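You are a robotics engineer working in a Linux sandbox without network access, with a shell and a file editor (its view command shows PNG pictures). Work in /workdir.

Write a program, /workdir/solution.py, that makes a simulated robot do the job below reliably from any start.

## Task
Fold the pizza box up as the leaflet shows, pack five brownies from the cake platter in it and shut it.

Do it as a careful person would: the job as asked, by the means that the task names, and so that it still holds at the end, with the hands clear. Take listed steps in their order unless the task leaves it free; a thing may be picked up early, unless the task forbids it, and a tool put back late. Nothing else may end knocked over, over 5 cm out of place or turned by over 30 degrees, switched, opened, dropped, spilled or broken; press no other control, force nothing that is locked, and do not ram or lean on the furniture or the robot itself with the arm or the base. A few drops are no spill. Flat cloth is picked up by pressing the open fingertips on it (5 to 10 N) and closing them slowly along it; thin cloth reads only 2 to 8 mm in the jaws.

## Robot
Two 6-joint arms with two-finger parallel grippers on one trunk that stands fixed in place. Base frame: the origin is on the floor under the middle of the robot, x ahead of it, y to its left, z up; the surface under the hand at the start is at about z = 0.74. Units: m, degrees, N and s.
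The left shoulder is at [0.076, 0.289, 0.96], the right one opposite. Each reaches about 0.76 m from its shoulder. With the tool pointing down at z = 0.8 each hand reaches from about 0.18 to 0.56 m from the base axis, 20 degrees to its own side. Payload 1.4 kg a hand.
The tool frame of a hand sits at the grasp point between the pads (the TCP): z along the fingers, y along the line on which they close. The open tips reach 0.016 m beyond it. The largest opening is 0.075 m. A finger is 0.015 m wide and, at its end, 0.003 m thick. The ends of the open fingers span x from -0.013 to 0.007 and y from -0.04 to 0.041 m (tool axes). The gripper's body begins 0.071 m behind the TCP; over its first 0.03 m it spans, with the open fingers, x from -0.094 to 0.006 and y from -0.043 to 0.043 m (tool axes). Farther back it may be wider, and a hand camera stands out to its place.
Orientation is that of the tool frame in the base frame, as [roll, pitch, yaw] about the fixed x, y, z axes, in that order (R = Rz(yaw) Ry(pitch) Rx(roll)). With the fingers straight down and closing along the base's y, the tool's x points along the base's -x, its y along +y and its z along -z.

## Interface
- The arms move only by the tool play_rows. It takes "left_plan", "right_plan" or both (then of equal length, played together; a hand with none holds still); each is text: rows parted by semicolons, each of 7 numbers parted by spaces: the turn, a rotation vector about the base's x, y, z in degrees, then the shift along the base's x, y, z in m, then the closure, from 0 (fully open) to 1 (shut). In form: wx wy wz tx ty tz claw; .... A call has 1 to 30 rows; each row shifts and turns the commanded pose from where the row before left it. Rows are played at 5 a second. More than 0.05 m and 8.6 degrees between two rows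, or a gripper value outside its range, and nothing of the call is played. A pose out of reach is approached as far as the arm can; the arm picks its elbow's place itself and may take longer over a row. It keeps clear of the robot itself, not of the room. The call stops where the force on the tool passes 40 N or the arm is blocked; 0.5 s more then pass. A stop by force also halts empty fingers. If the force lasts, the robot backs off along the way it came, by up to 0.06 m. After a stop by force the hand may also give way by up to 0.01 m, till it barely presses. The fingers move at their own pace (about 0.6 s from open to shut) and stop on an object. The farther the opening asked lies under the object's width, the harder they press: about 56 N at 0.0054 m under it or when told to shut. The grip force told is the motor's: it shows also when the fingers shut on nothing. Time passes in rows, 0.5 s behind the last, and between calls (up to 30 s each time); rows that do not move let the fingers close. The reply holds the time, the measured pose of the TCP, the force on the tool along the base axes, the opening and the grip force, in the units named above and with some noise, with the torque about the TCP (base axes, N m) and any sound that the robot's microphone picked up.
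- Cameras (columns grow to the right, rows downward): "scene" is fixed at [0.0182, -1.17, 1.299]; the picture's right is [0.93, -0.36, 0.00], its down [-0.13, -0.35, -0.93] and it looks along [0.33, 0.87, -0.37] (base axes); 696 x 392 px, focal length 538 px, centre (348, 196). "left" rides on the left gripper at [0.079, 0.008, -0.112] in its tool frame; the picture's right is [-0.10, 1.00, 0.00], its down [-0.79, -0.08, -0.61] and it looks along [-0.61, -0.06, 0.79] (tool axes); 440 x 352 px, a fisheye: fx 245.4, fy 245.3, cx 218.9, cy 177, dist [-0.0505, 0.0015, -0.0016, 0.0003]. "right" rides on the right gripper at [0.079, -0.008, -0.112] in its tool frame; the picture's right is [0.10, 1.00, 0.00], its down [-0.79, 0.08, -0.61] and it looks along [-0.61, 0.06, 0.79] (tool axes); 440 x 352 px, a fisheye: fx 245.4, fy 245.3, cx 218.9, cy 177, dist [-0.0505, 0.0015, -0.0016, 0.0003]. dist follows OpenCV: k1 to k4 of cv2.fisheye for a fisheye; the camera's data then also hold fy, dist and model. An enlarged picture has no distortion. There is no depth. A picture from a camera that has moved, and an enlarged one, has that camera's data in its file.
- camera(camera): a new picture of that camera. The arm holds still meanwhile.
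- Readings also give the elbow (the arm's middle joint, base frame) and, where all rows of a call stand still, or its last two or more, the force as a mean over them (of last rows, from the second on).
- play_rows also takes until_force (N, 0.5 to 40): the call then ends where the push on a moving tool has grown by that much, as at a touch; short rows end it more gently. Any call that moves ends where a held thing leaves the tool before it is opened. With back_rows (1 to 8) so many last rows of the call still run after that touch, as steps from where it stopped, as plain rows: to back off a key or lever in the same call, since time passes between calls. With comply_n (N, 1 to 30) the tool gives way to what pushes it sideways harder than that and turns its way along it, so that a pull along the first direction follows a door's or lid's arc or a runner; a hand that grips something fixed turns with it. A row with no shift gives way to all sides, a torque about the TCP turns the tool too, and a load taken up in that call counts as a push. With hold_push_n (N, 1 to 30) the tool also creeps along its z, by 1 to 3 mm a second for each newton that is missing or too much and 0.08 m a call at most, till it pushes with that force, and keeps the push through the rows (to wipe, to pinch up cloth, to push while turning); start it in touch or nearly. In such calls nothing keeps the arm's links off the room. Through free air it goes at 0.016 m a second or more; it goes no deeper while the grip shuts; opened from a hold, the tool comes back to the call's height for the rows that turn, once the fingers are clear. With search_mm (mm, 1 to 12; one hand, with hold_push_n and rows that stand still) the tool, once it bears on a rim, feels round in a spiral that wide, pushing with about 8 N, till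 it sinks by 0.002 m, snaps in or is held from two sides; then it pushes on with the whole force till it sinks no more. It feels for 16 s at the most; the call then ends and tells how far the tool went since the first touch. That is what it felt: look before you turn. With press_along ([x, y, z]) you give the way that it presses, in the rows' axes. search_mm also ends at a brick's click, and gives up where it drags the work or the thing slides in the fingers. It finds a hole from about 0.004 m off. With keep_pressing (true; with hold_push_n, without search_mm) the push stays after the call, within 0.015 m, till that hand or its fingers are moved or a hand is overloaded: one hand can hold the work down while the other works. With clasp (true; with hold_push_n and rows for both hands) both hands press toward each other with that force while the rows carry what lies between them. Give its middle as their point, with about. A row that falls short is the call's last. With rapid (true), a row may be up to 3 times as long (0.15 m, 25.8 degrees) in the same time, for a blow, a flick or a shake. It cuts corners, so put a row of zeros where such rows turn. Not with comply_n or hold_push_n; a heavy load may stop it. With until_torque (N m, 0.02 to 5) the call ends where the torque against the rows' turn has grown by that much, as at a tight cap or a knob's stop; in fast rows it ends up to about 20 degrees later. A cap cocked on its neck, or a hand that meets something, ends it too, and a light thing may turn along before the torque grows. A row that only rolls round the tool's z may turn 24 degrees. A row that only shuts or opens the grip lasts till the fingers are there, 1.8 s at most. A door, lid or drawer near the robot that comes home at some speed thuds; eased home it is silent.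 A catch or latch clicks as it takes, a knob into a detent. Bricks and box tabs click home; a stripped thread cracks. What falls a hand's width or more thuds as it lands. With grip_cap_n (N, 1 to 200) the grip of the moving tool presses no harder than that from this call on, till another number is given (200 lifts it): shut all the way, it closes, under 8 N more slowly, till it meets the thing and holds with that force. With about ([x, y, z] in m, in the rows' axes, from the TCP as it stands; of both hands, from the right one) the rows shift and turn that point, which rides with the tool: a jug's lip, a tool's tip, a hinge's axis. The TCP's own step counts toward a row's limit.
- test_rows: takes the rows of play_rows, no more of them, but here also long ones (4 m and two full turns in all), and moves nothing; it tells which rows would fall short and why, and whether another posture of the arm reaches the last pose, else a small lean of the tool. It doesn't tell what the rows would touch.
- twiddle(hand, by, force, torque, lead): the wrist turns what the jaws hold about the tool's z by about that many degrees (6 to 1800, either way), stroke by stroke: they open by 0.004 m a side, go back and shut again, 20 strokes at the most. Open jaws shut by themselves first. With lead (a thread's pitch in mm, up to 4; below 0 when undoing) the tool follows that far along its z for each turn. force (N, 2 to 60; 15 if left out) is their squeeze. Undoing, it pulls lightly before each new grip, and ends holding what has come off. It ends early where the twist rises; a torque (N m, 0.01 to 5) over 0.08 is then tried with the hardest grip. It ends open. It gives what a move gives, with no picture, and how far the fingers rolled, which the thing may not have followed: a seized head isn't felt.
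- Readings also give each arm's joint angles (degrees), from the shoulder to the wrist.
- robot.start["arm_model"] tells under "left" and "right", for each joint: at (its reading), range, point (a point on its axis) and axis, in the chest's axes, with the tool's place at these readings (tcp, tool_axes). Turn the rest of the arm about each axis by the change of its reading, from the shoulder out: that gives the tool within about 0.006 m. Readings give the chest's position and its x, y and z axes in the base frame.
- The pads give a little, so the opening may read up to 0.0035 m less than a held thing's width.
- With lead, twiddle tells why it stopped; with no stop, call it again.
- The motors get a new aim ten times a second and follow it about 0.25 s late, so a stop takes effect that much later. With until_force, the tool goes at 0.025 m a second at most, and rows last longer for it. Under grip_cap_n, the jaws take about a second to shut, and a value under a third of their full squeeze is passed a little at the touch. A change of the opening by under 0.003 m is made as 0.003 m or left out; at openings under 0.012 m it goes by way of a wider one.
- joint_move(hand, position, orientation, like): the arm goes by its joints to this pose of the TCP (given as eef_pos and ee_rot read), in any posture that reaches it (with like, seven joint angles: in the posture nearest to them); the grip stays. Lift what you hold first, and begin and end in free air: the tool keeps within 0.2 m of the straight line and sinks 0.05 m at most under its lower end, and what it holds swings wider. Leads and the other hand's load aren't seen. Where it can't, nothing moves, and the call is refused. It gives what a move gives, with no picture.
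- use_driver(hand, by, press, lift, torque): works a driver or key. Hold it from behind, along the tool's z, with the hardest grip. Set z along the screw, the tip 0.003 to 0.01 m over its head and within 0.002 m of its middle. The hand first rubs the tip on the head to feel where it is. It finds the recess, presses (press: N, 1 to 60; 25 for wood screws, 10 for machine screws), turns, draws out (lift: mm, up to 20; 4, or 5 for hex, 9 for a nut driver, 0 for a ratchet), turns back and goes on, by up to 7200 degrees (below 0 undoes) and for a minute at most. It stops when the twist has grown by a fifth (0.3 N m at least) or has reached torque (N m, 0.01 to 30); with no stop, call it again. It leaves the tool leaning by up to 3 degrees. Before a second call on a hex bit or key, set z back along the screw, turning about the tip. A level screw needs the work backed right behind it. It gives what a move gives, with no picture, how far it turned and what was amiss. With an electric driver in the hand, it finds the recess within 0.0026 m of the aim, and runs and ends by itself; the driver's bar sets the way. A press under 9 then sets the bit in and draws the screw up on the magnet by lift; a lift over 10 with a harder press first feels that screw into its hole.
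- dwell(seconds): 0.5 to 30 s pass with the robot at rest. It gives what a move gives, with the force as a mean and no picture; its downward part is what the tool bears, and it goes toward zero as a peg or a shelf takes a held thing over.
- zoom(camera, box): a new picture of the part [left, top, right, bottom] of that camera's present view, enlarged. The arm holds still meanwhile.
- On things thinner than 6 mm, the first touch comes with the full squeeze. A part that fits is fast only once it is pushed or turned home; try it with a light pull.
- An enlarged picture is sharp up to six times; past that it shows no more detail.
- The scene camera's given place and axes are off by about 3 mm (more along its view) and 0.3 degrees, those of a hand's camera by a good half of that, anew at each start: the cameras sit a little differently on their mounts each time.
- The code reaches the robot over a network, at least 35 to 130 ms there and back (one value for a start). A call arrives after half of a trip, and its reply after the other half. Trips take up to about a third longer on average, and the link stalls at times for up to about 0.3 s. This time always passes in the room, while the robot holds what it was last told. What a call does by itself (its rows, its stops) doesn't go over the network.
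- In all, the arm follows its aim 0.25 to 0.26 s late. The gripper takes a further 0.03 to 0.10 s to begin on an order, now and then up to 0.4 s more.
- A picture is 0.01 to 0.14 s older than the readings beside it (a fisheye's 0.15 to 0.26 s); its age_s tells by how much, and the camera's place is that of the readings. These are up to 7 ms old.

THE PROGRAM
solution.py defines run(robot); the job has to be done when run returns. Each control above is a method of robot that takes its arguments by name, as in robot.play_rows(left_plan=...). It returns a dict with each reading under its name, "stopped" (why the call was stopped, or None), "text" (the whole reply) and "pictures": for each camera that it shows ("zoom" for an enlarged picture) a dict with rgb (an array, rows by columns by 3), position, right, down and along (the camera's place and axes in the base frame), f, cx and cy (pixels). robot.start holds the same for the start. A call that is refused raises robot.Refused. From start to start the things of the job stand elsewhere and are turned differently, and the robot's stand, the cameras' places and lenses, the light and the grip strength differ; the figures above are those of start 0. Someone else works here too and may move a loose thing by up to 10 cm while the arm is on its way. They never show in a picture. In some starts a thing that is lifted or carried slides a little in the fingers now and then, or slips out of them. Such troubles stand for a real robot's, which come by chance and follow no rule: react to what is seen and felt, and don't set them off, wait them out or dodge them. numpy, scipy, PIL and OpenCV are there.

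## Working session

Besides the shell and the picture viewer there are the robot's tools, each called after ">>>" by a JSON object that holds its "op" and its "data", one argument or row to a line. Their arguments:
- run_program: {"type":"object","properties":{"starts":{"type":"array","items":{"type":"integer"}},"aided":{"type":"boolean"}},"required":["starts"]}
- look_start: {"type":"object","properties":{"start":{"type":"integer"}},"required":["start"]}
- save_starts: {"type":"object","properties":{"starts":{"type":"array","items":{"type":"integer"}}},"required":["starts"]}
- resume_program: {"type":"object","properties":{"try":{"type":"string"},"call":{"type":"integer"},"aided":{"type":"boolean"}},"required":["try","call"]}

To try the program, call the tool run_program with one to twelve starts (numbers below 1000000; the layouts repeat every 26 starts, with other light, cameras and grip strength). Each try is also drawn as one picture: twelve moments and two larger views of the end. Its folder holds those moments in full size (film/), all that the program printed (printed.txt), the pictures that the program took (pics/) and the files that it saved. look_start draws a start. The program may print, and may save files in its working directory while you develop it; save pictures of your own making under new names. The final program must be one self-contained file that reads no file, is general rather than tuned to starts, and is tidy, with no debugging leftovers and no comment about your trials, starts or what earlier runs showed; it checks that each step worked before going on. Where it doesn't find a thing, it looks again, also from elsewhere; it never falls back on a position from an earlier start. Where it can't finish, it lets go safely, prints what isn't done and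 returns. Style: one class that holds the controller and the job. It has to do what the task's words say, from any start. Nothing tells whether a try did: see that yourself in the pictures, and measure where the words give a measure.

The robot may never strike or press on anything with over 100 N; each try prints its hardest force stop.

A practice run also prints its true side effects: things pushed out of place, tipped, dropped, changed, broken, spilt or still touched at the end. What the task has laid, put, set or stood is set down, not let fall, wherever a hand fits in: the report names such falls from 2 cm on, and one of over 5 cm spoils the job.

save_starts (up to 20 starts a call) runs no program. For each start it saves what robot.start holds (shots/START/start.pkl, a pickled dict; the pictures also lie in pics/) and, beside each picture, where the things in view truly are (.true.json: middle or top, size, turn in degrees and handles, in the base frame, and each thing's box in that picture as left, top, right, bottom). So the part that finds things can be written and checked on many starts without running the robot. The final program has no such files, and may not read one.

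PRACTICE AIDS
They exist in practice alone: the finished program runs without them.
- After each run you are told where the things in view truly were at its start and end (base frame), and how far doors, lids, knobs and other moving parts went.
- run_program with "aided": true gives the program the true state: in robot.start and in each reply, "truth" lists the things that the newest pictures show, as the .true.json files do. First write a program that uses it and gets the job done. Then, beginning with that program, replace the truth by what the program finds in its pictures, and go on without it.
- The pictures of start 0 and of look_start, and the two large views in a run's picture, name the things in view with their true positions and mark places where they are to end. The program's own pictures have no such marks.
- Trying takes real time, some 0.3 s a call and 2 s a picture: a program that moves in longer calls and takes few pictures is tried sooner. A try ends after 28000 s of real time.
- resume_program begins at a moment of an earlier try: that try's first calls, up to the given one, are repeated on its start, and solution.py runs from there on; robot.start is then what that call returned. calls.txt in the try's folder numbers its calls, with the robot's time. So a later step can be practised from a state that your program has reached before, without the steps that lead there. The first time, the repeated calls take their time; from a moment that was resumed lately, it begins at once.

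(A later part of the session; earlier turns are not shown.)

```bash
cd /workdir; cat src/e_two.py src/f_wall.py; cat dev/wrap.py dev/mk.sh dev/lg.sh; cat /tmp/e.py
```

```text
    # ------------------------------------------------------------ folding a panel that lies on the table

    GRAB, LEAN, CRUSH, PINCH, TOP = 7, 6, 22, 13, 34

    @staticmethod
    def crease_line(hinge, along):
        """A point on a crease, the way across it to the panel's edge, and how far that is."""
        panel = PANELS[hinge]
        return (panel.hinge + along * np.abs(np.cross(panel.outward, Z)) + CARD / 2 * Z, panel.outward,
                ((panel.outline - panel.hinge) @ panel.outward).max() - 0.003 * (hinge == 'inner wall'))

    def pinch_phases(self, hinge, along, tool):
        """Waypoints to stand astride of a flat panel, to pinch it, to lean so that its edge lifts, and to let go."""
        origin, out, radius = self.crease_line(hinge, along)
        inset, outer = 0.0705 - radius, np.sign(tool[:, 1] @ out)

        def at(lean, width, press=0, shared=0, up=0.0, squeeze=0):
            inner_tip, outer_tip = (vec(-0.001, side * (width / 2 + 0.001), TIP[2]) for side in (-outer, outer))
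            return self.way(origin - inset * out + (CARD / 2 + up) * Z, turn(np.cross(out, Z), lean) @ tool, width - squeeze,
                            inner_tip, -press * (Z + 0.15 * (lean > 0) * out), inner_tip + shared * (outer_tip - inner_tip))

        return [[at(0, OPEN, up=0.085), at(-2.3, OPEN, up=0.012)],
                [at(-2.3, OPEN, up=up) for up in (0.008, 0.004, 0)] + [at(-2.3, OPEN, press, 0.3) for press in (4, 9, 14, 20)],
                [at(-2.3, OPEN, 20, 0.3, squeeze=0.0165)] * 4,
                [at(lean, 0.069, 20 - lean / 5, squeeze=0.02) for lean in np.linspace(0, self.TOP, 7)[1:]],
                [at(self.TOP, 0.072, 7), at(self.TOP, OPEN, 4), at(self.TOP, OPEN, up=0.005), at(15, OPEN, up=0.03), at(0, OPEN, up=0.085)]]

    def pinch(self, hand, phases):
        above, down, grip, lean, away = phases
        if self.settle({hand: above[1:]}, 0.0025) and self.move({hand: down}) and self.move({hand: grip}, grip_cap_n=self.PINCH):
            self.move({hand: lean}, step=0.05, grip_cap_n=self.PINCH)
        self.settle({hand: away}, 0.03, grip_cap_n=200)
        self.disturb(0.004, 1.5)

    def sweep_phases(self, hinge, along, tool, bend):
        """Waypoints for the outer finger: down beside a panel whose edge is off the table, over with it, and back."""
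        origin, out, radius = self.crease_line(hinge, along)
        tool = turn(np.cross(Z, out), self.LEAN) @ tool
        tip = vec(-0.001, np.sign(tool[:, 1] @ out) * OPEN / 2, TIP[2])

        def at(angle, push=0.0, off=0.0, up=0.0):
            radial, back = cos(angle) * out + sin(angle) * Z, sin(angle) * out - cos(angle) * Z
            overlap = np.interp(angle, (50, 85), (radius * sin(10), 0.012)) * (radial if angle > 84 else Z + sin(self.LEAN) * out)
            turning = np.interp(angle, (10, 60, 90, 130, 160), (2.5, 3.5, 5, 6, self.CRUSH if 'side' in hinge else 8))
            slant = np.interp(angle, (10, 50, 84, 100), (np.degrees(np.arcsin(2.5 / self.GRAB)), 50, 84, 90))
            return self.way(origin + radius * radial + CARD / 2 * sin(angle) * back - overlap + off * out + up * Z,
                            tool, OPEN, tip, -push * turning * (back + radial * cos(slant) / sin(slant)))

        rest = 0.6 * (bend - 15) - 10 * ('side' in hinge)
        return [[at(10, off=0.009, up=0.03), at(10, off=0.009, up=0.012)],
                [at(10, off=0.009), at(10), at(10, 0.5)] + [at(angle, 1) for angle in np.linspace(10, bend, 17)],
                [at(angle, 0.3) for angle in np.linspace(bend - 8, rest, 4)] + [at(rest, off=0.01), at(rest, off=0.01, up=0.07)]]

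    def sweep(self, hand, hinge, phases):
        """Push a panel over. Tells how far it went, as the finger feels it."""
        above, over, back = phases
        if self.settle({hand: above}, 0.003):
            self.stroke(hand, over)
        origin, out, _ = self.crease_line(hinge, 0)
        tool = self.in_box(hand, TIP)[1]
        felt = self.in_box(hand, TIP + np.sign(tool[:, 1] @ out) * self.width(hand) / 2 * Y)[0] - origin
        self.push(hand, back[:-1])
        self.settle({hand: back[-1:]}, 0.03)
        self.disturb(0.005, 2)
        return np.degrees(np.arctan2(felt[2] - CARD / 2, felt @ out)) % 360

    def stroke(self, hand, over):
        self.push(hand, over, still=4)

    def crease_phases(self, hinge, along, tool, bend):
        return self.pinch_phases(hinge, along, tool) + self.sweep_phases(hinge, along, tool, bend)

    def crease(self, hinge, span, spots, goal, bend):
        """Fold a panel over, far enough for it to spring back to goal."""
        for attempt in range(5):
            choices = [Choice(10 * abs(along), hand, partial(self.crease_phases, hinge, along, attitude(yaw), bend))
                       for along, hand, yaw in product(span, HANDS, (90, -90) if PANELS[hinge].outward[0] else (0, 180))]
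            choice = self.arrange(choices, spots, 22, hinge, elsewhere=attempt == 2)
            hand, flat = choice.hand, self.angle(hinge) < 45
            if flat:
                self.pinch(hand, choice.phases()[:5])
                self.expect(hinge, 10, 4)
                self.look(hand)
            felt = self.sweep(hand, hinge, choice.phases()[5:])
            self.say('felt', felt)
            if 'side' in hinge and flat and felt > 164:
                self.expect(hinge, 5, 4)
            else:
                self.expect(hinge, *((0.6 * (min(felt, 148) - 10), 5) if 'side' in hinge else (60, 20)))
            self.look(hand)
            if self.angle(hinge) > goal:
                return
        raise GiveUp('the %s does not stay up' % hinge)

    # ------------------------------------------------------------ the ears

    def behind(self, hinge, angle, spot, tool, off=0.0, push=0.0):
        """The waypoint at which the shut fingers touch the back of a panel, their tip by a spot of the flat blank."""
        folds, number = self.state[FOLDS].copy(), NAMES.index(hinge)
        folds[number - 1] = np.radians(angle)
        rotation, shift = (part[number] for part in fold_blank(folds))
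        tip, back = rotation @ spot + shift, -rotation[:, 2]
        normals, distances = finger_faces(0)
        edge = (RIM_POINT[RIM_PANEL == number] @ rotation.T + shift - tip) @ tool + TIP
        rates = normals @ (back @ tool)
        crossings = (edge @ normals.T - distances) / np.where(np.abs(rates) < 1e-6, 1e-6, rates)
        enter, leave = np.where(rates > -1e-6, crossings, -1).max(1), np.where(rates > -1e-6, 1, crossings).min(1)
        clear = max([np.abs(back @ tool) @ vec(0.008, 0.003, 0), *leave[leave > enter]])
        return self.way(tip + (clear + CARD / 2 + off) * back, tool, 0, force=-push * back)

    def nudge_phases(self, hinge, spot, tool, bend, rest):
        """Waypoints to come down behind a standing panel, to push it till it is bent so far, and to let it spring back."""
        start = self.angle(hinge)
        down = self.behind(hinge, start, spot, tool, 0.012)
        back = [self.behind(hinge, bend + share * (rest - bend), spot, tool, 0.008 * share) for share in (0.33, 0.67, 1)]
        return [[lifted(down, 0.075), lifted(down, 0.04)], [down],
                [self.behind(hinge, angle, spot, tool, push=1.5 * (angle - start) / (bend - start))
                 for angle in np.linspace(start, bend, int(abs(bend - start) / 12) + 2)],
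                back + [lifted(back[-1], 0.08)]]

    def nudge(self, hand, hinge, spot, tools, bend, rest):
        """Push a standing panel over with the shut fingers, in the best of some (cost, orientation) pairs."""
        choices = [Choice(cost, hand, partial(self.nudge_phases, hinge, spot, tool, bend, rest)) for cost, tool in tools]
        spots = list(product((0, -0.03), np.array([0.04, 0.07, 0.135]) * (-1 if hand == 'left' else 1)))
        above, down, over, back = self.arrange(choices, spots, 14, hinge if 'ear' in hinge else None).phases()
        if self.settle({hand: above[1:]}, 0.004) and self.move({hand: down}, step=0.02):
            self.move({hand: over}, still=2)
        self.settle({hand: back}, 0.03)
        self.disturb(0.003, 1)

    def fold_ear(self, ear, bend):
        """Fold an ear in, with the fingers turned to lie flat on it at the end."""
        panel = PANELS[ear]
        across, along = np.sign(panel.hinge[:2])
        hand = 'left' if along > 0 else 'right'
        tools = [(0.2 * pitch + 0.05 * (60 - yaw), turn(Y, -pitch) @ attitude(yaw * across * along))
                 for pitch, yaw in product((0, 15, 30), (60, 30, 0))]
        self.nudge(hand, ear, panel.hinge + 0.04 * panel.outward + 0.002 * across * X, tools, bend, 0.6 * (bend - 15) + 8)
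        self.expect(ear, 0.6 * (bend - 15), 12)
        self.expect(panel.parent, min(self.angle(panel.parent), 75), 4)
        self.look(hand)

    def straighten(self, side):
        """Push a side upright, from where it springs back less far than it stood."""
        across = np.sign(PANELS[side].hinge[0])
        tools = [(0.1 * pitch + 0.02 * abs(yaw), turn(Y, -pitch) @ attitude(yaw)) for pitch, yaw in product((0, 15, 30), (0, 45, -45, 90))]
        self.nudge('left', side, vec(across * 0.135, 0.07, 0), tools, 98, 80)
        self.expect(side, 83, 4)

    def fold_sides(self):
        for side, k in (('far', 1), ('near', -1)):
            self.crease(side + ' side', (0, 0.04, -0.04, 0.075, -0.075),
                        list(product((0.02 * k, -0.02 * k, -0.06 * k), (-0.085, -0.05, 0, 0.05, 0.085))), 72, 168)

    def fold_ears(self):
        for end, side in product(('back', 'front'), ('far', 'near')):
            self.fold_ear('%s %s ear' % (side, end), self.EAR)

    EAR = 155

    # ------------------------------------------------------------ the front wall

    def wall_way(self, finger, y, z, lean, width, push=0, lift=0, squeeze=0, beyond=0):
        """The tip of the outer (1) or inner (-1) finger is at y, z across the front wall. Lengths are in mm."""
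        return self.way(vec(-16, y, z) / 1000, turn(X, -lean) @ attitude(), (width - squeeze) / 1000,
                        TIP + vec(0, finger * width / 2, beyond) / 1000, vec(0, -push, lift))

    def hook_phases(self):
        """Waypoints to get under the inner wall, to grip it, to bend its own crease against the table, and to let go."""
        outer, crease = partial(self.wall_way, 1), partial(self.wall_way, 0, beyond=25)
        return [[outer(220, 60, 42, 40), outer(218, 10, 42, 40)],
                [outer(216, 2, 42, 40), outer(216, 2, 42, 40, 0, -2), outer(215, 2, 42, 40, 0, -2), outer(212, 2, 42, 40, 1, -1),
                 outer(198, 4, 42, 40, 2.5), outer(191, 28, 42, 40, 2, 0.5), outer(179, 49, 42, 30, 1.5, 1),
                 outer(170, 38, 42, 15, 1.5, 1), outer(169, 37, 42, 3, 1.5, 1, 3)],
                [crease(159, 5, 35, 0, 0, -4), crease(159, 4, 20, 0, 0, -11), crease(159, 4, -30, 0, 0, -11)],
                [crease(157, 15, -28, 0), crease(147, 38, -28, 0, 1, 1), crease(132, 50, -28, 0, 1.5, 1), crease(150, 33, 0, 0)],
                [crease(150, 35, 0, 30), crease(150, 90, 0, 30)]]

    def roll_phases(self):
        """Waypoints to raise the front wall, to bring the inner wall down over the ears, to squeeze it home and to let go."""
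        outer, inner = partial(self.wall_way, 1), partial(self.wall_way, -1)
        return [[outer(175, 70, 48, 75), outer(158, 10, 48, 75)],
                [outer(141, 12, 48, 75, 1, 1), outer(134, 27, 48, 75, 2.5, 2.8), outer(121, 37, 48, 75, 4, 2),
                 outer(106, 41, 48, 75, 5, 0.5)],
                [inner(69, 81, 48, 54, 5, 0), inner(64, 62, 34, 49, 3.8, -1.9), inner(68, 42, 20, 40, 3.8, -3)],
                [inner(76, 27, 6, 28, 4, -2), inner(85, 19, 0, 18, 4, -1)],
                [inner(93, 18, 0, 10, 4, -2, 10)],
                [inner(85, 18, 0, 27), inner(85, 100, 0, 27)]]

    def lift_inner_wall(self):
        choice = self.arrange([Choice(0, 'left', partial(self.pinch_phases, 'inner wall', -0.022, attitude()))])
        self.pinch('left', choice.phases())

    def roll_front_wall(self):
        self.arrange([Choice(0, 'left', partial(self.wall_phases))], list(product((0, -0.03), (-0.05, -0.07, -0.085))), 18, 'front wall')
        above, under, twist, rise, away = self.hook_phases()
        if self.settle({'left': above}, 0.002):
            self.move({'left': under[:7]}, step=0.012)
            self.move({'left': under[7:]}, step=0.012, still=2)
            for part in twist[:2], twist[2:], rise[:3], rise[3:]:
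                self.move({'left': part}, step=0.012)
        self.settle({'left': away}, 0.03)
        self.mark('hooked')
        if self.robot.ang['inner wall'] < 25:
            return
        self.roll()

    def roll(self):
        above, rise, over, down, home, away = self.roll_phases()
        if self.settle({'left': above}, 0.003):
            for part in (rise, *([w] for w in over + down)):
                self.move({'left': part}, step=0.008, still=1)
            self.move({'left': home}, still=4, grip_cap_n=200)
        self.settle({'left': away}, 0.03)

    def wall_phases(self):
        return self.hook_phases() + self.roll_phases()


# ---------------------------------------------------------------- DEV
import os, sys, pickle, glob, traceback
np.set_printoptions(precision=1, suppress=True, linewidth=220)
START = int(re.findall(r'start(\d+)', os.getcwd())[-1]) if 'start' in os.getcwd() else -1
def short(n): return {'front wall':'FW','wall top':'WT','inner wall':'IW','back wall':'BW','lid':'L','flap':'FL'}.get(n) or n[0]+''.join(w[0] for w in n.split()[1:]).upper()
def own(n): return n[10:].replace('left', 'far').replace('right', 'near').replace('lid wing', 'wing').replace('lid flap', 'flap')
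class Spy:
    def __init__(s, robot):
        s.r, s.start, s.n, s.Refused = robot, robot.start, 0, robot.Refused
        s.ang, s.seen, s.box, s.br, s.t, s.tilt = {}, {}, None, [], 0, 0; s.take(robot.start)
    def take(s, r):
        s.t = r.get('time_s', s.t); T = r.get('truth') or []
        s.seen = {own(t['name']): t['now'] for t in T if 'now' in t}; s.ang.update(s.seen)
        for t in T:
            if t['name'] == 'pizza box': s.box = vec(*t['centre'][:2], (t['yaw'] + 360) % 360 - 180); s.tilt = t['tilt']
        b = [t for t in T if t['name'] == 'brownie']
        if b: s.br = b
    def __getattr__(s, name):
        def f(**k):
            r = getattr(s.r, name)(**k); s.n += 1; s.take(r); s.last = r; return r
        return f
class Dev(PizzaBoxJob):
    SAVE = None
    def __init__(s, robot, resume=None):
        s.out = open('log.txt', 'w', buffering=1); s.snaps = {}; s.pics = []; s.told = {}
        super().__init__(Spy(robot))
        if resume:
            S = pickle.load(open(glob.glob('/workdir/runs/%s_start%d' % (resume, START))[0] + '/snaps.pkl', 'rb'))
            t = min(S, key=lambda t: abs(t - robot.start['time_s'])); d = pickle.loads(S[t]); s.robot.n = d.pop('n'); s.robot.ang = {**d.pop('ang'), **s.robot.ang}
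            d['aim'] = {h: Way(*w) for h, w in d['aim'].items()}; d['bracing'] = {h: Brace(*w) for h, w in d.get('bracing', {}).items()}; s.__dict__.update(d); s.snaps[t] = S[t]; s.say('resumed at call', s.robot.n, 't', t, robot.start['time_s'])
    def say(s, *a): print(*a, file=s.out)
    def keep(s):
        d = {k: v for k, v in s.__dict__.items() if k not in ('robot', 'out', 'snaps', 'pics', 'told', 'hold', 'out_dir')}
        d['aim'] = {h: tuple(w) for h, w in s.aim.items()}; d['bracing'] = {h: tuple(w) for h, w in s.bracing.items()}
        d['reading'] = {k: v for k, v in s.reading.items() if k != 'pictures'}
        s.snaps[s.robot.t] = pickle.dumps({**d, 'n': s.robot.n, 'ang': dict(s.robot.ang)})
    def where(s):
        fr = [f for f in traceback.extract_stack() if f.name not in ('move', 'where', 'observe', 'head', 'settle', 'glide', 'look', 'push', '<module>', 'run', 'main')]
        return '%s:%d' % (fr[-1].name[:9], fr[-1].lineno)
    def head(s):
        R = s.robot; ch = {n: v for n, v in R.seen.items() if abs(v - s.told.get(n, 0)) >= 1}; s.told.update(ch)
        b = '' if R.box is None else ' B%.0f,%.0f,%.1f%s' % (R.box[0] * 1e3, R.box[1] * 1e3, R.box[2], ' tilt%s' % R.tilt if R.tilt else '')
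        if b == s.told.get('b'): b = ''
        else: s.told['b'] = b
        return '#%d t%.0f %s%s %s' % (R.n, R.t, s.where(), b, ' '.join('%s=%.0f' % (short(n), v) for n, v in ch.items()))
    def move(s, plans, **k):
        ok = super().move(plans, **k); o = ''
        for h in plans:
            p, T = s.in_box(h, TIP + (s.FINGER(h) if hasattr(s, 'FINGER') else 0)); F = np.array(s.reading[h + '_contact_force']) @ s.box_frame()[1]
            o += ' |%s %.0f,%.0f,%.0f w%.1f g%.0f F%.0f,%.0f,%.0f' % (h[0], *p * 1e3, s.width(h) * 1e3, s.reading[h + '_gripper_force'], *F)
        x = [l for l in s.reading['text'].split('\n') if 'out of reach' in l or 'ound' in l[:8] or 'hear' in l or 'lick' in l]
        s.say(s.head() + o, (s.reading['stopped'] or '')[-110:], *[l[-150:] for l in x]); s.keep()
        return ok
    def rebase(s, *a, **k):
        super().rebase(*a, **k)
        if len(s.aim) == 2: s.keep()
    def observe(s, hand, picture):
        s.pics.append(dict(n=s.robot.n, hand=hand, pic=picture, state=s.state.copy(), spread=s.spread.copy(), reading={k: v for k, v in s.reading.items() if k not in ('pictures', 'truth')}, aim=dict(s.aim), sighted=set(s.sighted), ang=dict(s.robot.ang), box=s.robot.box))
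        ok = super().observe(hand, picture); R = s.robot; e = s.state[BOX]
        A = ' '.join('%s~%.0f(%.0f)±%.0f' % (short(n), s.angle(n), R.ang.get(n, 0), s.doubt(n)) for n in HINGES if max(abs(s.angle(n)), abs(R.ang.get(n, 0))) > 1.5)
        s.say(s.head(), 'SEE', hand[0], 'ok' if ok else 'FAIL', '%.2f %d %s' % (s.match[0], s.match[1], 'anew' * s.match[2]), 'est %.0f,%.0f,%.1f' % (e[0] * 1e3, e[1] * 1e3, np.degrees(e[2])), A); s.keep()
        return ok
    def plan(s, choices, places, *a):
        import time; t = time.process_time(); m, i, c, b = r = super().plan(choices, places, *a); A = getattr(c.phases, 'args', ())[:4]
        eul = lambda T: Rotation.from_matrix(T @ np.diag([-1., 1, -1])).as_euler('zxy', degrees=True).round()
        s.say('PLAN m%.0f place%s %s' % (m, (places[i] * [1e3, 1e3, 57.3]).round() if i else '-', c.hand[0]), *[eul(x) if np.ndim(x) == 2 else x for x in A], *((b.spot[:2] * 1e3, eul(b.tool)) if b else ()), 'cpu%.1f' % (time.process_time() - t)); return r
    def slide_box(s, place):
        s.say('SLIDE to %.0f,%.0f,%.0f' % (place[0] * 1e3, place[1] * 1e3, np.degrees(place[2]))); return super().slide_box(place)
    def survey(s):
        br = s.robot.br; super().survey(); br = br or s.robot.br
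        if not hasattr(s, 'platter_edge'): s.platter_edge = np.mean([t['centre'][0] for t in br]) - 0.036 + s.state[BOX][0] - s.robot.box[0]
    def mark(s, tag):
        R = s.robot; m = 'MARK %s #%d t%.0f ' % (tag, R.n, R.t) + ' '.join('%s=%.0f' % (short(n), v) for n, v in R.ang.items() if abs(v) > 1.5); s.say(m); print(m); s.keep()
def main(robot, steps, resume=None, cls=None):
    j = (cls or Dev)(robot, resume)
    try: steps(j)
    except GiveUp as e: print('GIVEUP', e); j.say('GIVEUP', e)
    except Exception: print(traceback.format_exc()[-700:]); j.say(traceback.format_exc())
    j.mark('end'); pickle.dump(j.snaps, open('snaps.pkl', 'wb')); pickle.dump([{**p, 'aim': {h: tuple(w) for h, w in p['aim'].items()}} for p in j.pics], open('pics.pkl', 'wb'))
#!/bin/bash
cd /workdir; cat src/[a-y]_*.py dev/wrap.py $1 > solution.py; cp solution.py /tmp/job.py; python3 -m py_compile solution.py && rm -rf __pycache__
#!/bin/bash
# lg.sh RUN START FROM TO [regex]: compact log
awk -v a=$3 -v b=$4 '/^#[0-9]+ /{n=substr($1,2)+0} n>=a&&n<=b' /workdir/runs/$1_start$2/log.txt | grep -E "${5:-.}" | sed -E 's/ g[0-9]{2} / /g; s/ g0 / /g; s/ w0.0//g; s/ w7[45]\.[0-9]//g; s/(left|right) hand out of reach.*(would meet the|joint) ([a-z0-9]+).*short by ([0-9.]+) m.*/OOR \3 \4/; s/ t[0-9]+ / /; s/:[0-9]+//; s/ cpu.*//; s/[a-zA-Z]+~-?[01]\(-?[012]\)±[0-9]+ ?//g; s/ +/ /g' | cut -c1-${W:-150}
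def truth(j,*names,sp=1.5):
    for h in names or HINGES: j.expect(h,j.robot.ang.get(h,0),sp)
def steps(j):
    inner=partial(j.wall_way,-1); outer=partial(j.wall_way,1)
    def go(tag,ways,**k):
        j.move({'left':ways},**{'step':0.008,'still':2,**k}); t=j.reading['text']; j.say(tag,[l for l in t.split('\n') if ':' not in l[:28] or 'ound' in l][:3])
        return 'lick' in t
    ok=(go('V1a',[outer(101,29,0,13,3,-3)]) or go('V1b',[outer(101,8,0,13,3,-9)]) or go('V1c',[outer(101,8,0,10,3,-9,10)],grip_cap_n=10,still=6)
     or go('V2a',[outer(101,10,0,18,3,0),outer(101,38,0,18,3,5),outer(101,38,0,18,3,0)]) or go('V2b',[outer(101,36,0,10,3,0,10)],still=8) or go('V2c',[outer(101,25,0,10,3,-22,10)],still=5)
     or go('V2d',[outer(101,15,0,10,3,-22,10)],still=5,grip_cap_n=20)
     or go('V3a',[outer(101,28,0,22,3,0),outer(101,28,30,22,3,0)],grip_cap_n=200) or go('V3b',[outer(101,26,30,17,3,-18)]) or go('V3c',[outer(101,24,15,13,3,-18)]) or go('V3d',[outer(101,22,0,10,3,-18,2)]))
    go('sq',[outer(101,20,0,10,3,-8,10)],grip_cap_n=200,still=4)
    j.settle({'left': j.roll_phases()[-1]}, 0.03); j.mark('rolled')
    truth(j); j.observe('left',j.snap('left')); j.let_go(); j.observe('right',j.snap('right'))
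def run(robot): main(robot,steps,'043')
```

View /workdir/dev/leaflet.png

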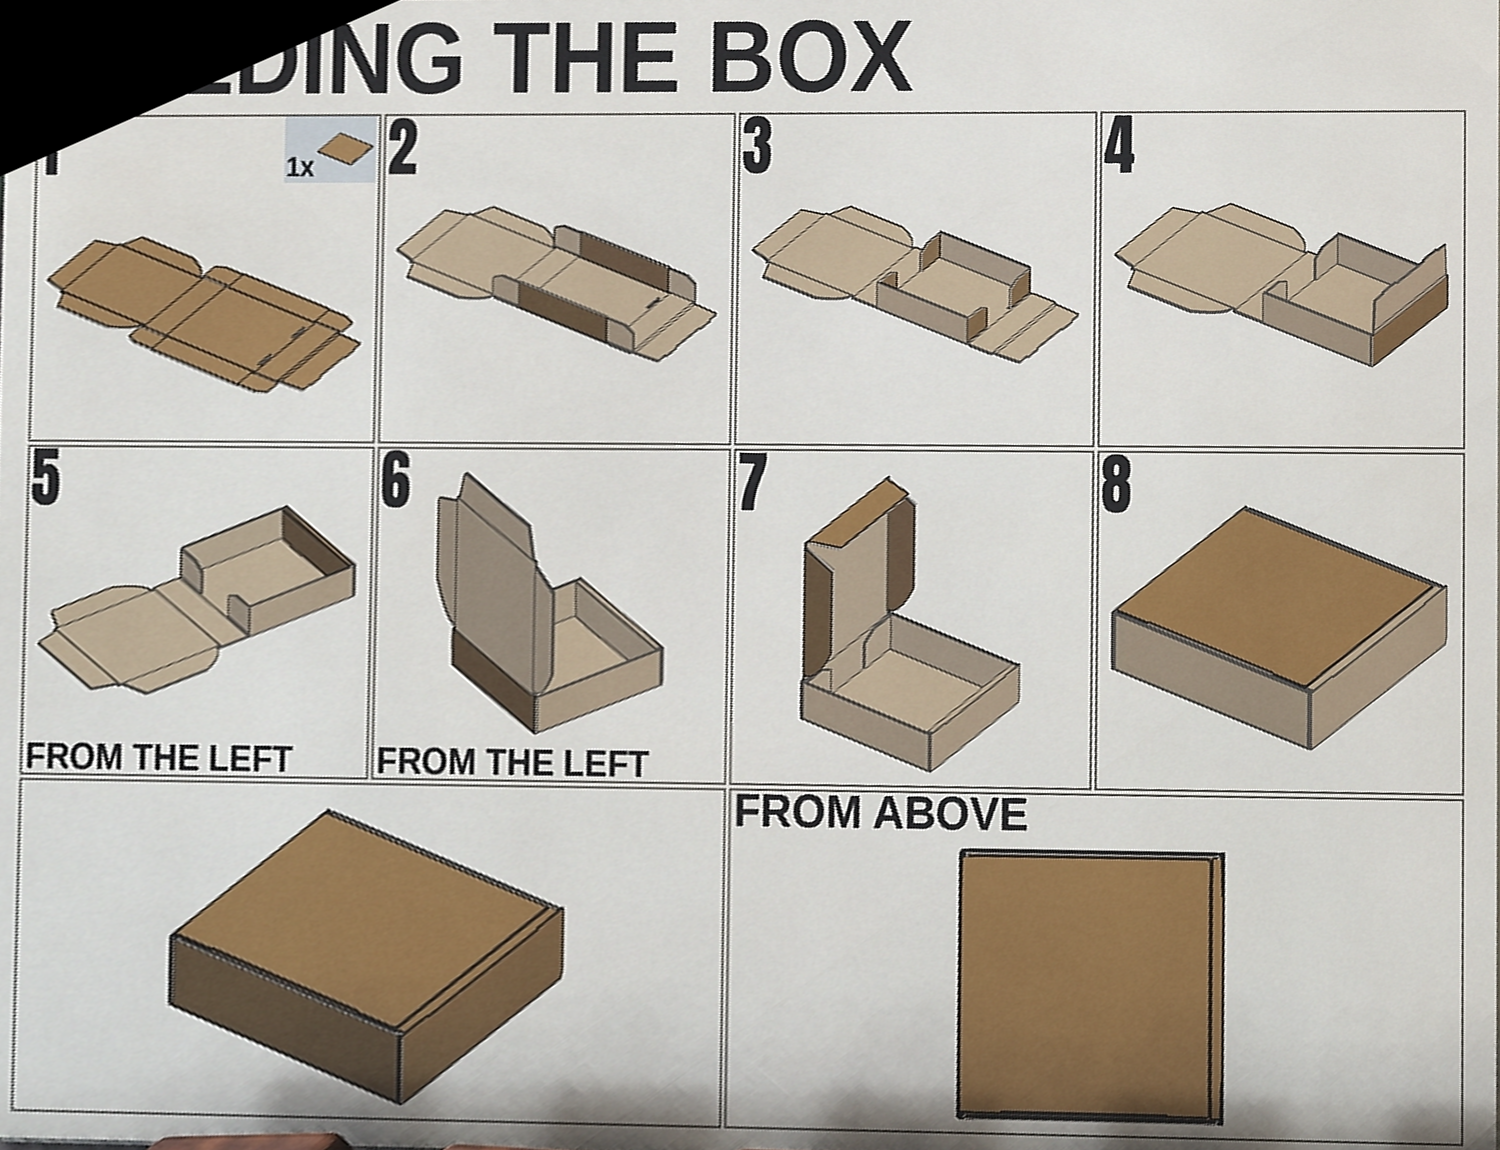

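```bash
cd /workdir; ls runs | tail -12; ls runs/044_start1 runs/044_start1/pics runs/044_start1/film; dev/lg.sh 041 1 170 200; echo; dev/lg.sh 042 1 185 200; echo; dev/lg.sh 043 1 189 210; echo; dev/lg.sh 044 1 200 230
```

```text
036_start13
036_start20
036_start4
036_start6
037_start1
038_start1
039_start1
040_start1
041_start1
042_start1
043_start1
044_start1
runs/044_start1:
calls.txt
film
film.png
log.txt
pics
pics.pkl
printed.txt
snaps.pkl
solution.py

runs/044_start1/film:
00_298s.png
01_298s.png
02_316s.png
03_316s.png
04_316s.png
05_333s.png
06_333s.png
07_353s.png
08_353s.png
09_353s.png
10_371s.png
11_371s.png

runs/044_start1/pics:
262_left.json
262_left.png
264_right.json
264_right.png
#173 arrange B372,-1,0.0 WT=14 nBE=71 fBE=79 nFE=76 nS=78 fFE=66 |l -18,206,75 w40.0 F-0,1,0 
#174 brace |r -32,-83,27 F-1,0,1 
#175 brace |r -31,-85,3 F-2,1,19 
#176 arrange SEE l ok 0.81 107 est 359,-2,-0.5 WT~14(14)±1 fS~79(78)±1 fFE~66(66)±2 fBE~79(79)±1 nS~78(78)±1 nFE~76(76)±1 nBE~71(71)±2
#177 roll_fron |l -14,201,24 w40.0 F-0,0,1 
#178 roll_fron |l -17,204,22 w40.0 F0,0,0 
#179 roll_fron |l -17,202,23 w40.0 F0,1,-0 
#180 roll_fron B372,-1,0.0 tilt1 IW=6 BW=1 WT=25 FW=15 |l -18,167,59 w30.5 g1 F-1,1,-2 
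#181 roll_fron B372,-2,0.0 IW=8 WT=30 BW=0 FW=11 |l -17,175,40 w1.9 F-1,4,2 
#182 roll_fron IW=34 WT=34 FW=-0 |l -15,168,36 w2.2 F-2,2,13 
#183 roll_fron IW=97 WT=21 |l -16,140,34 w1.9 F-2,-1,14 
#184 roll_fron B372,-3,0.0 tilt1 IW=57 WT=23 FW=38 fFE=68 |l -17,124,74 w1.9 F-4,3,-1 
#185 roll_fron B372,-2,0.0 IW=52 WT=18 FW=20 |l -15,151,57 w1.9 F4,-0,-0 
#186 roll_fron IW=49 WT=16 FW=15 |l -15,152,116 w30.0 F-1,-0,-1 
MARK hooked #186 IW=49 WT=16 FW=15 fFE=68 nFE=76 nBE=71 fBE=78 fS=78 nS=78
#187 roll_fron |l -16,131,38 F-0,1,0 
#188 roll_fron B372,-3,0.0 FW=67 nFE=82 fFE=81 nS=75 |l -18,90,65 w70.2 g1 F-0,3,-2 
#189 roll_fron B372,-4,0.0 WT=12 FW=48 nFE=76 fFE=79 |l -17,104,49 w54.0 g1 F0,2,-1 stopped in row 2 (left hand): the held thing left the tool; the co
#190 roll_fron B372,-8,0.0 |l -19,96,36 w48.3 F-1,1,-1 
#191 roll_fron B374,-19,-1.0 FW=45 |l -17,93,25 w40.2 g1 F-1,2,-0 
#192 roll_fron B375,-37,-1.0 FW=43 |l -14,87,19 w28.6 g1 F-1,1,0 
#193 roll_fron B377,-42,-1.0 WT=15 FW=51 IW=41 |l -12,82,22 w18.1 g4 F-1,2,5 
#194 roll_fron B378,-41,-1.0 WT=3 FW=79 IW=8 nFE=86 nS=73 fFE=86 |l -8,66,30 w3.5 F-1,-2,9 
#195 roll_fron B377,-41,-1.0 IW=30 WT=13 FW=38 nFE=76 fFE=79 |l -14,102,96 w26.5 F1,-1,-0 
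MARK rolled #195 IW=30 WT=13 FW=38 fFE=79 nFE=76 nBE=71 fBE=78 fS=78 nS=73
#196 steps SEE l ok 0.85 94 anew est 365,-43,-1.6 FW~38(38)±1 WT~13(13)±1 IW~30(30)±1 fS~77(78)±1 fFE~79(79)±2 fBE~78(78)±1 nS~73(73)±1 nFE~76(76)±1 n
#197 let_go fS=72 |r -16,-19,138 F1,0,-1 
#198 let_go |r -37,-47,104 F1,-0,0 
#199 steps SEE r ok 0.98 170 est 364,-42,-1.6 FW~37(38)±1 WT~13(13)±2 IW~30(30)±2 fS~76(72)±1 fFE~79(79)±2 fBE~78(78)±2 nS~73(73)±1 nFE~76(76)±2 nBE~7
MARK end #199 IW=30 WT=13 FW=38 fFE=79 nFE=76 nBE=71 fBE=78 fS=72 nS=73

#187 roll B372,-2,0.0 IW=49 WT=16 FW=15 nBE=71 nFE=76 fFE=68 fBE=78 nS=78 |l -14,134,38 F1,1,-0 
#188 roll B372,-3,0.0 FW=85 nFE=88 fFE=90 nS=74 |l -19,77,71 F0,5,-1 
#189 roll WT=14 IW=46 FW=87 nFE=90 fFE=92 |l -19,82,61 w54.3 g1 F-1,3,1 
#190 roll WT=15 IW=57 FW=92 nFE=100 fFE=102 nS=76 |l -20,77,55 w48.6 g1 F-1,3,3 
#191 roll IW=66 WT=13 |l -19,77,56 w41.6 g7 F-1,6,12 
#192 roll IW=68 WT=15 nFE=101 fFE=104 nS=77 |l -20,79,59 w29.7 g9 F-3,8,18 
#193 roll B373,-3,0.0 IW=63 WT=20 nFE=103 fFE=106 |l -18,79,60 w19.7 g8 F-2,5,20 
#194 roll WT=26 IW=58 nFE=106 fFE=107 nS=78 |l -17,81,60 F-2,3,19 
#195 roll IW=49 WT=16 FW=53 nFE=79 fFE=79 |l -20,98,98 w27.0 F-2,-0,-0 
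MARK rolled #195 IW=49 WT=16 FW=53 fFE=79 nFE=79 nBE=71 fBE=78 fS=78 nS=78
#196 steps SEE l ok 0.89 170 est 359,-4,-0.5 FW~52(53)±1 WT~16(16)±1 IW~49(49)±1 fS~78(78)±1 fFE~80(79)±1 fBE~79(78)±1 nS~79(78)±1 nFE~79(79)±1 nBE~71
#197 let_go |r -28,-85,101 F-0,-1,-2 
#198 steps SEE r ok 0.98 180 est 360,-5,-0.8 FW~52(53)±1 WT~16(16)±2 IW~49(49)±2 fS~78(78)±1 fFE~80(79)±2 fBE~80(78)±2 nS~78(78)±1 nFE~79(79)±2 nBE~71
MARK end #198 IW=49 WT=16 FW=53 fFE=79 nFE=79 nBE=71 fBE=78 fS=78 nS=78

#191 steps B372,-3,0.0 WT=15 IW=65 FW=92 nBE=71 nFE=100 fFE=103 fBE=78 nS=77 |l -19,77,50 w48.9 g3 F-1,0,9 
z 0.06384960156028796 {'wall top': 14.7, 'inner wall': 65.1, 'front wall': 92.4, 'near back ear': 71.3, 'back wall': 0.0, 'near front ear': 100.1, 'fa
#192 steps WT=16 IW=69 FW=91 nFE=99 |l -19,78,48 w48.9 g3 F-1,-2,8 
z 0.061911713917596645 {'wall top': 15.7, 'inner wall': 69.0, 'front wall': 91.3, 'near back ear': 71.3, 'back wall': 0.0, 'near front ear': 98.9, 'fa
#193 steps WT=17 IW=72 nFE=98 fFE=102 nS=78 |l -18,79,47 w48.9 g2 F-1,-1,8 
z 0.05992138320071205 {'wall top': 17.1, 'inner wall': 71.6, 'front wall': 90.4, 'near back ear': 71.3, 'back wall': 0.0, 'near front ear': 97.9, 'far
#194 steps WT=18 IW=73 FW=90 nFE=97 fFE=101 |l -18,80,46 w48.9 g2 F0,-1,7 
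z 0.058793266928963805 {'wall top': 18.3, 'inner wall': 73.3, 'front wall': 89.5, 'near back ear': 71.3, 'back wall': 0.0, 'near front ear': 96.8, 'fa
#195 steps WT=20 |l -18,80,45 w48.9 g2 F-0,-2,7 
z 0.05822446058325714 {'wall top': 19.5, 'inner wall': 73.5, 'front wall': 89.0, 'near back ear': 71.3, 'back wall': 0.0, 'near front ear': 96.4, 'far
#196 steps nS=79 |l -18,81,44 w48.9 g2 F-0,-1,7 
z 0.05731064635105032 {'wall top': 20.2, 'inner wall': 74.0, 'front wall': 88.6, 'near back ear': 71.3, 'back wall': 0.0, 'near front ear': 95.9, 'far
#197 steps IW=78 FW=92 nFE=100 fFE=104 nS=81 |l -18,78,41 w49.1 g4 F-0,-2,14 
z 0.053543747986197765 {'wall top': 18.9, 'inner wall': 78.4, 'front wall': 91.8, 'near back ear': 71.3, 'back wall': 0.0, 'near front ear': 100.0, 'f
#198 steps IW=82 |l -17,79,38 w49.1 g5 F1,-3,12 
z 0.05132191001804631 {'wall top': 19.1, 'inner wall': 81.8, 'front wall': 91.6, 'near back ear': 71.3, 'back wall': 0.0, 'near front ear': 99.3, 'far
#199 steps IW=85 nFE=98 fFE=103 nS=82 |l -18,80,36 w49.1 g4 F-0,-4,11 
z 0.04886194327341642 {'wall top': 19.5, 'inner wall': 85.3, 'front wall': 91.3, 'near back ear': 71.3, 'back wall': 0.0, 'near front ear': 98.3, 'far
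#200 steps FW=89 WT=31 IW=106 nFE=89 fFE=89 nS=84 |l -18,92,20 w48.9 g3 F1,-5,5 
z 0.031320726779655694 {'front wall': 88.9, 'wall top': 31.4, 'inner wall': 106.3, 'near back ear': 71.3, 'near front ear': 89.4, 'back wall': 0.0, 'f
#201 steps IW=97 WT=28 FW=88 nS=84 |l -20,80,31 w40.2 g2 F-1,2,-0 
#202 steps IW=109 WT=30 FW=89 |l -21,84,30 w29.2 F-3,4,4 
#203 steps WT=40 IW=116 nS=86 |l -20,88,29 w19.2 F-1,4,7 
#204 steps WT=54 IW=124 FW=91 nS=87 |l -19,93,29 w8.6 F-0,2,7 
.3383, -0.0749, 0.7592]
right_ee_rot: [177.1, 0.8, 136.8]
right_contact_force: [0.4, 0.7, 20.8]
right_mean force: [-0.33, 0.18, 20.57]
right_ft_torque: [-0.03, 0.07, 0.02]
right_grip_width: 0.0
right_gripper_force: 42.8
right_joint angles: [32.2, 35.3, 0.0, 112.5, 29.1, 90.1, 75.3]
right_elbow: [0.206, -0.2081, 1.1749]
left joints allow a turn about the tool's z of: [160.0, -80.0]
chest position: [-0.0002, 0.0, 0.9601]
chest axes: [[1.0, 0.0, 0.0003], [0.0, 1.0, -0.0001], [-0.0003, 0.0001, 1.0]]
#205 steps IW=69 WT=24 FW=52 nFE=79 nS=78 fFE=79 |l -19,98,99 w26.5 F-0,-1,-0 
MARK rolled #205 IW=69 WT=24 FW=52 fFE=79 nFE=79 nBE=71 fBE=78 fS=78 nS=78
#206 steps SEE l ok 0.84 164 est 359,-3,-0.5 FW~52(52)±1 WT~24(24)±1 IW~69(69)±1 fS~78(78)±1 fFE~79(79)±2 fBE~79(78)±1 nS~78(78)±1 nFE~79(79)±1 nBE~71
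#207 let_go |r -28,-84,102 F1,0,0 
#208 steps SEE r ok 0.96 179 est 359,-4,-0.7 FW~51(52)±1 WT~24(24)±2 IW~68(69)±2 fS~78(78)±1 fFE~79(79)±2 fBE~80(78)±2 nS~78(78)±1 nFE~79(79)±2 nBE~71
MARK end #208 IW=69 WT=24 FW=52 fFE=79 nFE=79 nBE=71 fBE=78 fS=78 nS=78

#205 go B372,-3,0.0 WT=45 IW=122 FW=90 nBE=71 nFE=90 fFE=90 fBE=78 nS=87 |l -19,91,28 w14.0 g6 F-1,4,1 
V1a ["left joints allow a turn about the tool's z of: [160.0, -80.0]"]
#206 go WT=52 |l -19,91,8 w13.8 g6 F0,3,8 
V1b ["left joints allow a turn about the tool's z of: [160.0, -80.0]"]
#207 go WT=58 |l -19,93,6 w8.6 F-0,1,7 
V1c ["left joints allow a turn about the tool's z of: [160.0, -80.0]"]
#208 go B373,-4,0.0 tilt6 IW=118 WT=48 BW=6 |l -20,86,36 w18.1 g3 F-1,2,-2 
V2a ["left joints allow a turn about the tool's z of: [160.0, -80.0]"]
#209 go B373,-3,0.0 tilt4 IW=121 WT=52 BW=4 |l -18,89,33 w12.2 g6 F0,1,1 
V2b ["left joints allow a turn about the tool's z of: [160.0, -80.0]"]
#210 go B373,-3,0.0 WT=59 BW=0 |l -19,93,16 w8.4 F-1,2,18 
V2c ["left joints allow a turn about the tool's z of: [160.0, -80.0]"]
#211 go IW=120 |l -19,92,16 w8.4 F-2,1,24 
V2d ["left joints allow a turn about the tool's z of: [160.0, -80.0]"]
#212 go FW=89 WT=42 IW=114 |l -18,90,27 w21.9 F1,-3,-0 
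V3a ["left joints allow a turn about the tool's z of: [150.0, -90.0]"]
#213 go |l -17,89,27 w21.9 F1,-3,20 
V3b ["left joints allow a turn about the tool's z of: [140.0, -100.0]"]
#214 go IW=117 WT=52 |l -19,90,26 w14.9 F-1,1,19 
V3c ["left joints allow a turn about the tool's z of: [150.0, -90.0]"]
#215 go IW=120 FW=90 WT=60 |l -19,93,23 w8.9 F-1,3,17 
V3d ["left joints allow a turn about the tool's z of: [160.0, -80.0]"]
#216 go |l -20,93,23 w8.4 F-1,2,11 
sq ["left joints allow a turn about the tool's z of: [160.0, -80.0]"]
#217 steps IW=72 WT=33 FW=52 nFE=79 nS=78 fFE=79 |l -16,97,100 w27.3 F0,-0,-1 
MARK rolled #217 IW=72 WT=33 FW=52 fFE=79 nFE=79 nBE=71 fBE=78 fS=78 nS=78
#218 steps SEE l ok 0.84 172 est 359,-3,-0.5 FW~53(52)±1 WT~34(33)±1 IW~72(72)±1 fS~78(78)±1 fFE~79(79)±2 fBE~79(78)±1 nS~79(78)±1 nFE~79(79)±1 nBE~71
#219 let_go |r -30,-86,101 F1,0,-0 
#220 steps SEE r ok 0.97 199 est 360,-4,-0.8 FW~52(52)±1 WT~34(33)±2 IW~72(72)±2 fS~78(78)±1 fFE~79(79)±2 fBE~80(78)±1 nS~78(78)±1 nFE~79(79)±2 nBE~71
MARK end #220 IW=72 WT=33 FW=52 fFE=79 nFE=79 nBE=71 fBE=78 fS=78 nS=78
```

```bash
cd /workdir; dev/lg.sh 040 1 172 200; tail -32 runs/040_start1/solution.py | cut -c1-220; dev/lg.sh 039 1 176 200
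```

```text
#173 arrange B372,-1,0.0 WT=14 nBE=71 fBE=79 nS=78 nFE=76 fS=78 |l -10,222,62 F0,0,1 
#174 brace |r -30,-81,27 F1,-0,1 
#175 brace fFE=66 |r -31,-86,3 F-2,1,20 
#176 arrange SEE l ok 0.68 96 est 359,-3,-0.5 WT~14(14)±1 fS~79(78)±1 fFE~66(66)±1 fBE~79(79)±1 nS~78(78)±1 nFE~76(76)±1 nBE~71(71)±1
#177 roll_fron |l -7,218,10 F-1,0,1 
#178 roll_fron |l -8,220,9 F0,-0,-1 
#179 roll_fron IW=5 WT=23 FW=7 |l -12,197,31 F-0,3,-1 
#180 roll_fron IW=10 WT=33 FW=28 |l -13,169,75 F-3,4,0 
#181 roll_fron IW=13 WT=57 FW=40 fFE=69 |l -13,125,86 F-2,3,2 
#182 roll_fron IW=12 WT=92 fFE=79 |l -12,116,67 w29.7 F1,2,2 
#183 roll_fron WT=93 FW=43 nFE=82 fFE=85 |l -13,116,47 w54.8 F-1,2,2 
#184 roll_fron IW=10 FW=57 nFE=102 fFE=106 |l -14,102,48 w49.4 g3 F-2,3,2 
#185 roll_fron FW=70 nFE=120 fFE=125 nS=84 |l -14,93,48 w47.3 g5 F-2,3,7 
#186 roll_fron WT=91 IW=8 FW=83 nFE=134 fFE=142 nS=91 |l -13,87,49 w36.7 g6 F-2,3,12 
#187 roll_fron B372,-2,0.0 IW=6 FW=85 nFE=130 |l -13,91,52 w24.0 g7 F-3,4,15 
#188 roll_fron IW=4 FW=88 nFE=129 fFE=140 |l -11,91,53 w16.5 g9 F-1,2,18 
#189 roll_fron WT=86 IW=1 FW=91 nFE=112 fFE=122 nS=88 |l -10,91,54 F-1,2,19 
#190 roll_fron WT=53 FW=49 nFE=77 nS=78 fFE=80 |l -7,107,101 w27.0 F-1,1,0 
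MARK rolled #190 WT=53 FW=49 fFE=80 nFE=77 nBE=71 fBE=79 fS=78 nS=78
#191 steps SEE l ok 0.83 81 est 358,-3,-0.6 FW~49(49)±1 WT~53(53)±1 fS~78(78)±1 fFE~80(80)±1 fBE~79(79)±1 nS~79(78)±1 nFE~77(77)±2 nBE~71(71)±1
#192 let_go |r -32,-87,101 F-0,1,-1 
#193 steps SEE r ok 0.94 253 est 360,-4,-0.7 FW~47(49)±1 WT~52(53)±2 fS~78(78)±1 fFE~80(79)±2 fBE~78(79)±2 nS~78(78)±0 nFE~77(77)±2 nBE~71(71)±2
MARK end #193 WT=53 FW=49 fFE=79 nFE=77 nBE=71 fBE=79 fS=78 nS=78
        super().rebase(*a, **k)
        if len(s.aim) == 2: s.keep()
    def observe(s, hand, picture):
        s.pics.append(dict(n=s.robot.n, hand=hand, pic=picture, state=s.state.copy(), spread=s.spread.copy(), reading={k: v for k, v in s.reading.items() if k not in ('pictures', 'truth')}, aim=dict(s.aim), sighted=set(s
        ok = super().observe(hand, picture); R = s.robot; e = s.state[BOX]
        A = ' '.join('%s~%.0f(%.0f)±%.0f' % (short(n), s.angle(n), R.ang.get(n, 0), s.doubt(n)) for n in HINGES if max(abs(s.angle(n)), abs(R.ang.get(n, 0))) > 1.5)
        s.say(s.head(), 'SEE', hand[0], 'ok' if ok else 'FAIL', '%.2f %d %s' % (s.match[0], s.match[1], 'anew' * s.match[2]), 'est %.0f,%.0f,%.1f' % (e[0] * 1e3, e[1] * 1e3, np.degrees(e[2])), A); s.keep()
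        return ok
    def plan(s, choices, places, *a):
        import time; t = time.process_time(); m, i, c, b = r = super().plan(choices, places, *a); A = c.phases.args[:4]
        eul = lambda T: Rotation.from_matrix(T @ np.diag([-1., 1, -1])).as_euler('zxy', degrees=True).round()
        s.say('PLAN m%.0f place%s %s' % (m, (places[i] * [1e3, 1e3, 57.3]).round() if i else '-', c.hand[0]), *[eul(x) if np.ndim(x) == 2 else x for x in A], *((b.spot[:2] * 1e3, eul(b.tool)) if b else ()), 'cpu%.1f' % (
    def slide_box(s, place):
        s.say('SLIDE to %.0f,%.0f,%.0f' % (place[0] * 1e3, place[1] * 1e3, np.degrees(place[2]))); return super().slide_box(place)
    def survey(s):
        br = s.robot.br; super().survey(); br = br or s.robot.br
        if not hasattr(s, 'platter_edge'): s.platter_edge = np.mean([t['centre'][0] for t in br]) - 0.036 + s.state[BOX][0] - s.robot.box[0]
    def mark(s, tag):
        R = s.robot; m = 'MARK %s #%d t%.0f ' % (tag, R.n, R.t) + ' '.join('%s=%.0f' % (short(n), v) for n, v in R.ang.items() if abs(v) > 1.5); s.say(m); print(m); s.keep()
def main(robot, steps, resume=None, cls=None):
    j = (cls or Dev)(robot, resume)
    try: steps(j)
    except GiveUp as e: print('GIVEUP', e); j.say('GIVEUP', e)
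    except Exception: print(traceback.format_exc()[-700:]); j.say(traceback.format_exc())
    j.mark('end'); pickle.dump(j.snaps, open('snaps.pkl', 'wb')); pickle.dump([{**p, 'aim': {h: tuple(w) for h, w in p['aim'].items()}} for p in j.pics], open('pics.pkl', 'wb'))
def truth(j,*names,sp=1.5):
    for h in names or HINGES: j.expect(h,j.robot.ang.get(h,0),sp)
def steps(j):
    truth(j)
    j.roll_front_wall(); j.mark('rolled')
    truth(j); j.observe('left',j.snap('left')); j.let_go(); j.observe('right',j.snap('right'))
def run(robot): main(robot,steps,'038')
#194 park B372,-1,0.0 fBE=79 nBE=71 nS=78 fS=78 IW=7 nFE=79 fFE=79 FW=54 |l -67,453,226 F1,1,1 
#195 steps |r -77,-147,76 F2,0,0 
#196 steps |r -77,-147,34 F0,1,1 
#197 steps B373,4,0.0 nBE=129 |r -70,-76,37 F-0,-1,0 
#198 steps nBE=72 |r -70,-136,117 F-1,-1,-0 
#199 steps |r -75,-144,76 F0,1,1 
#200 steps |r -77,-147,34 F0,0,1 
```

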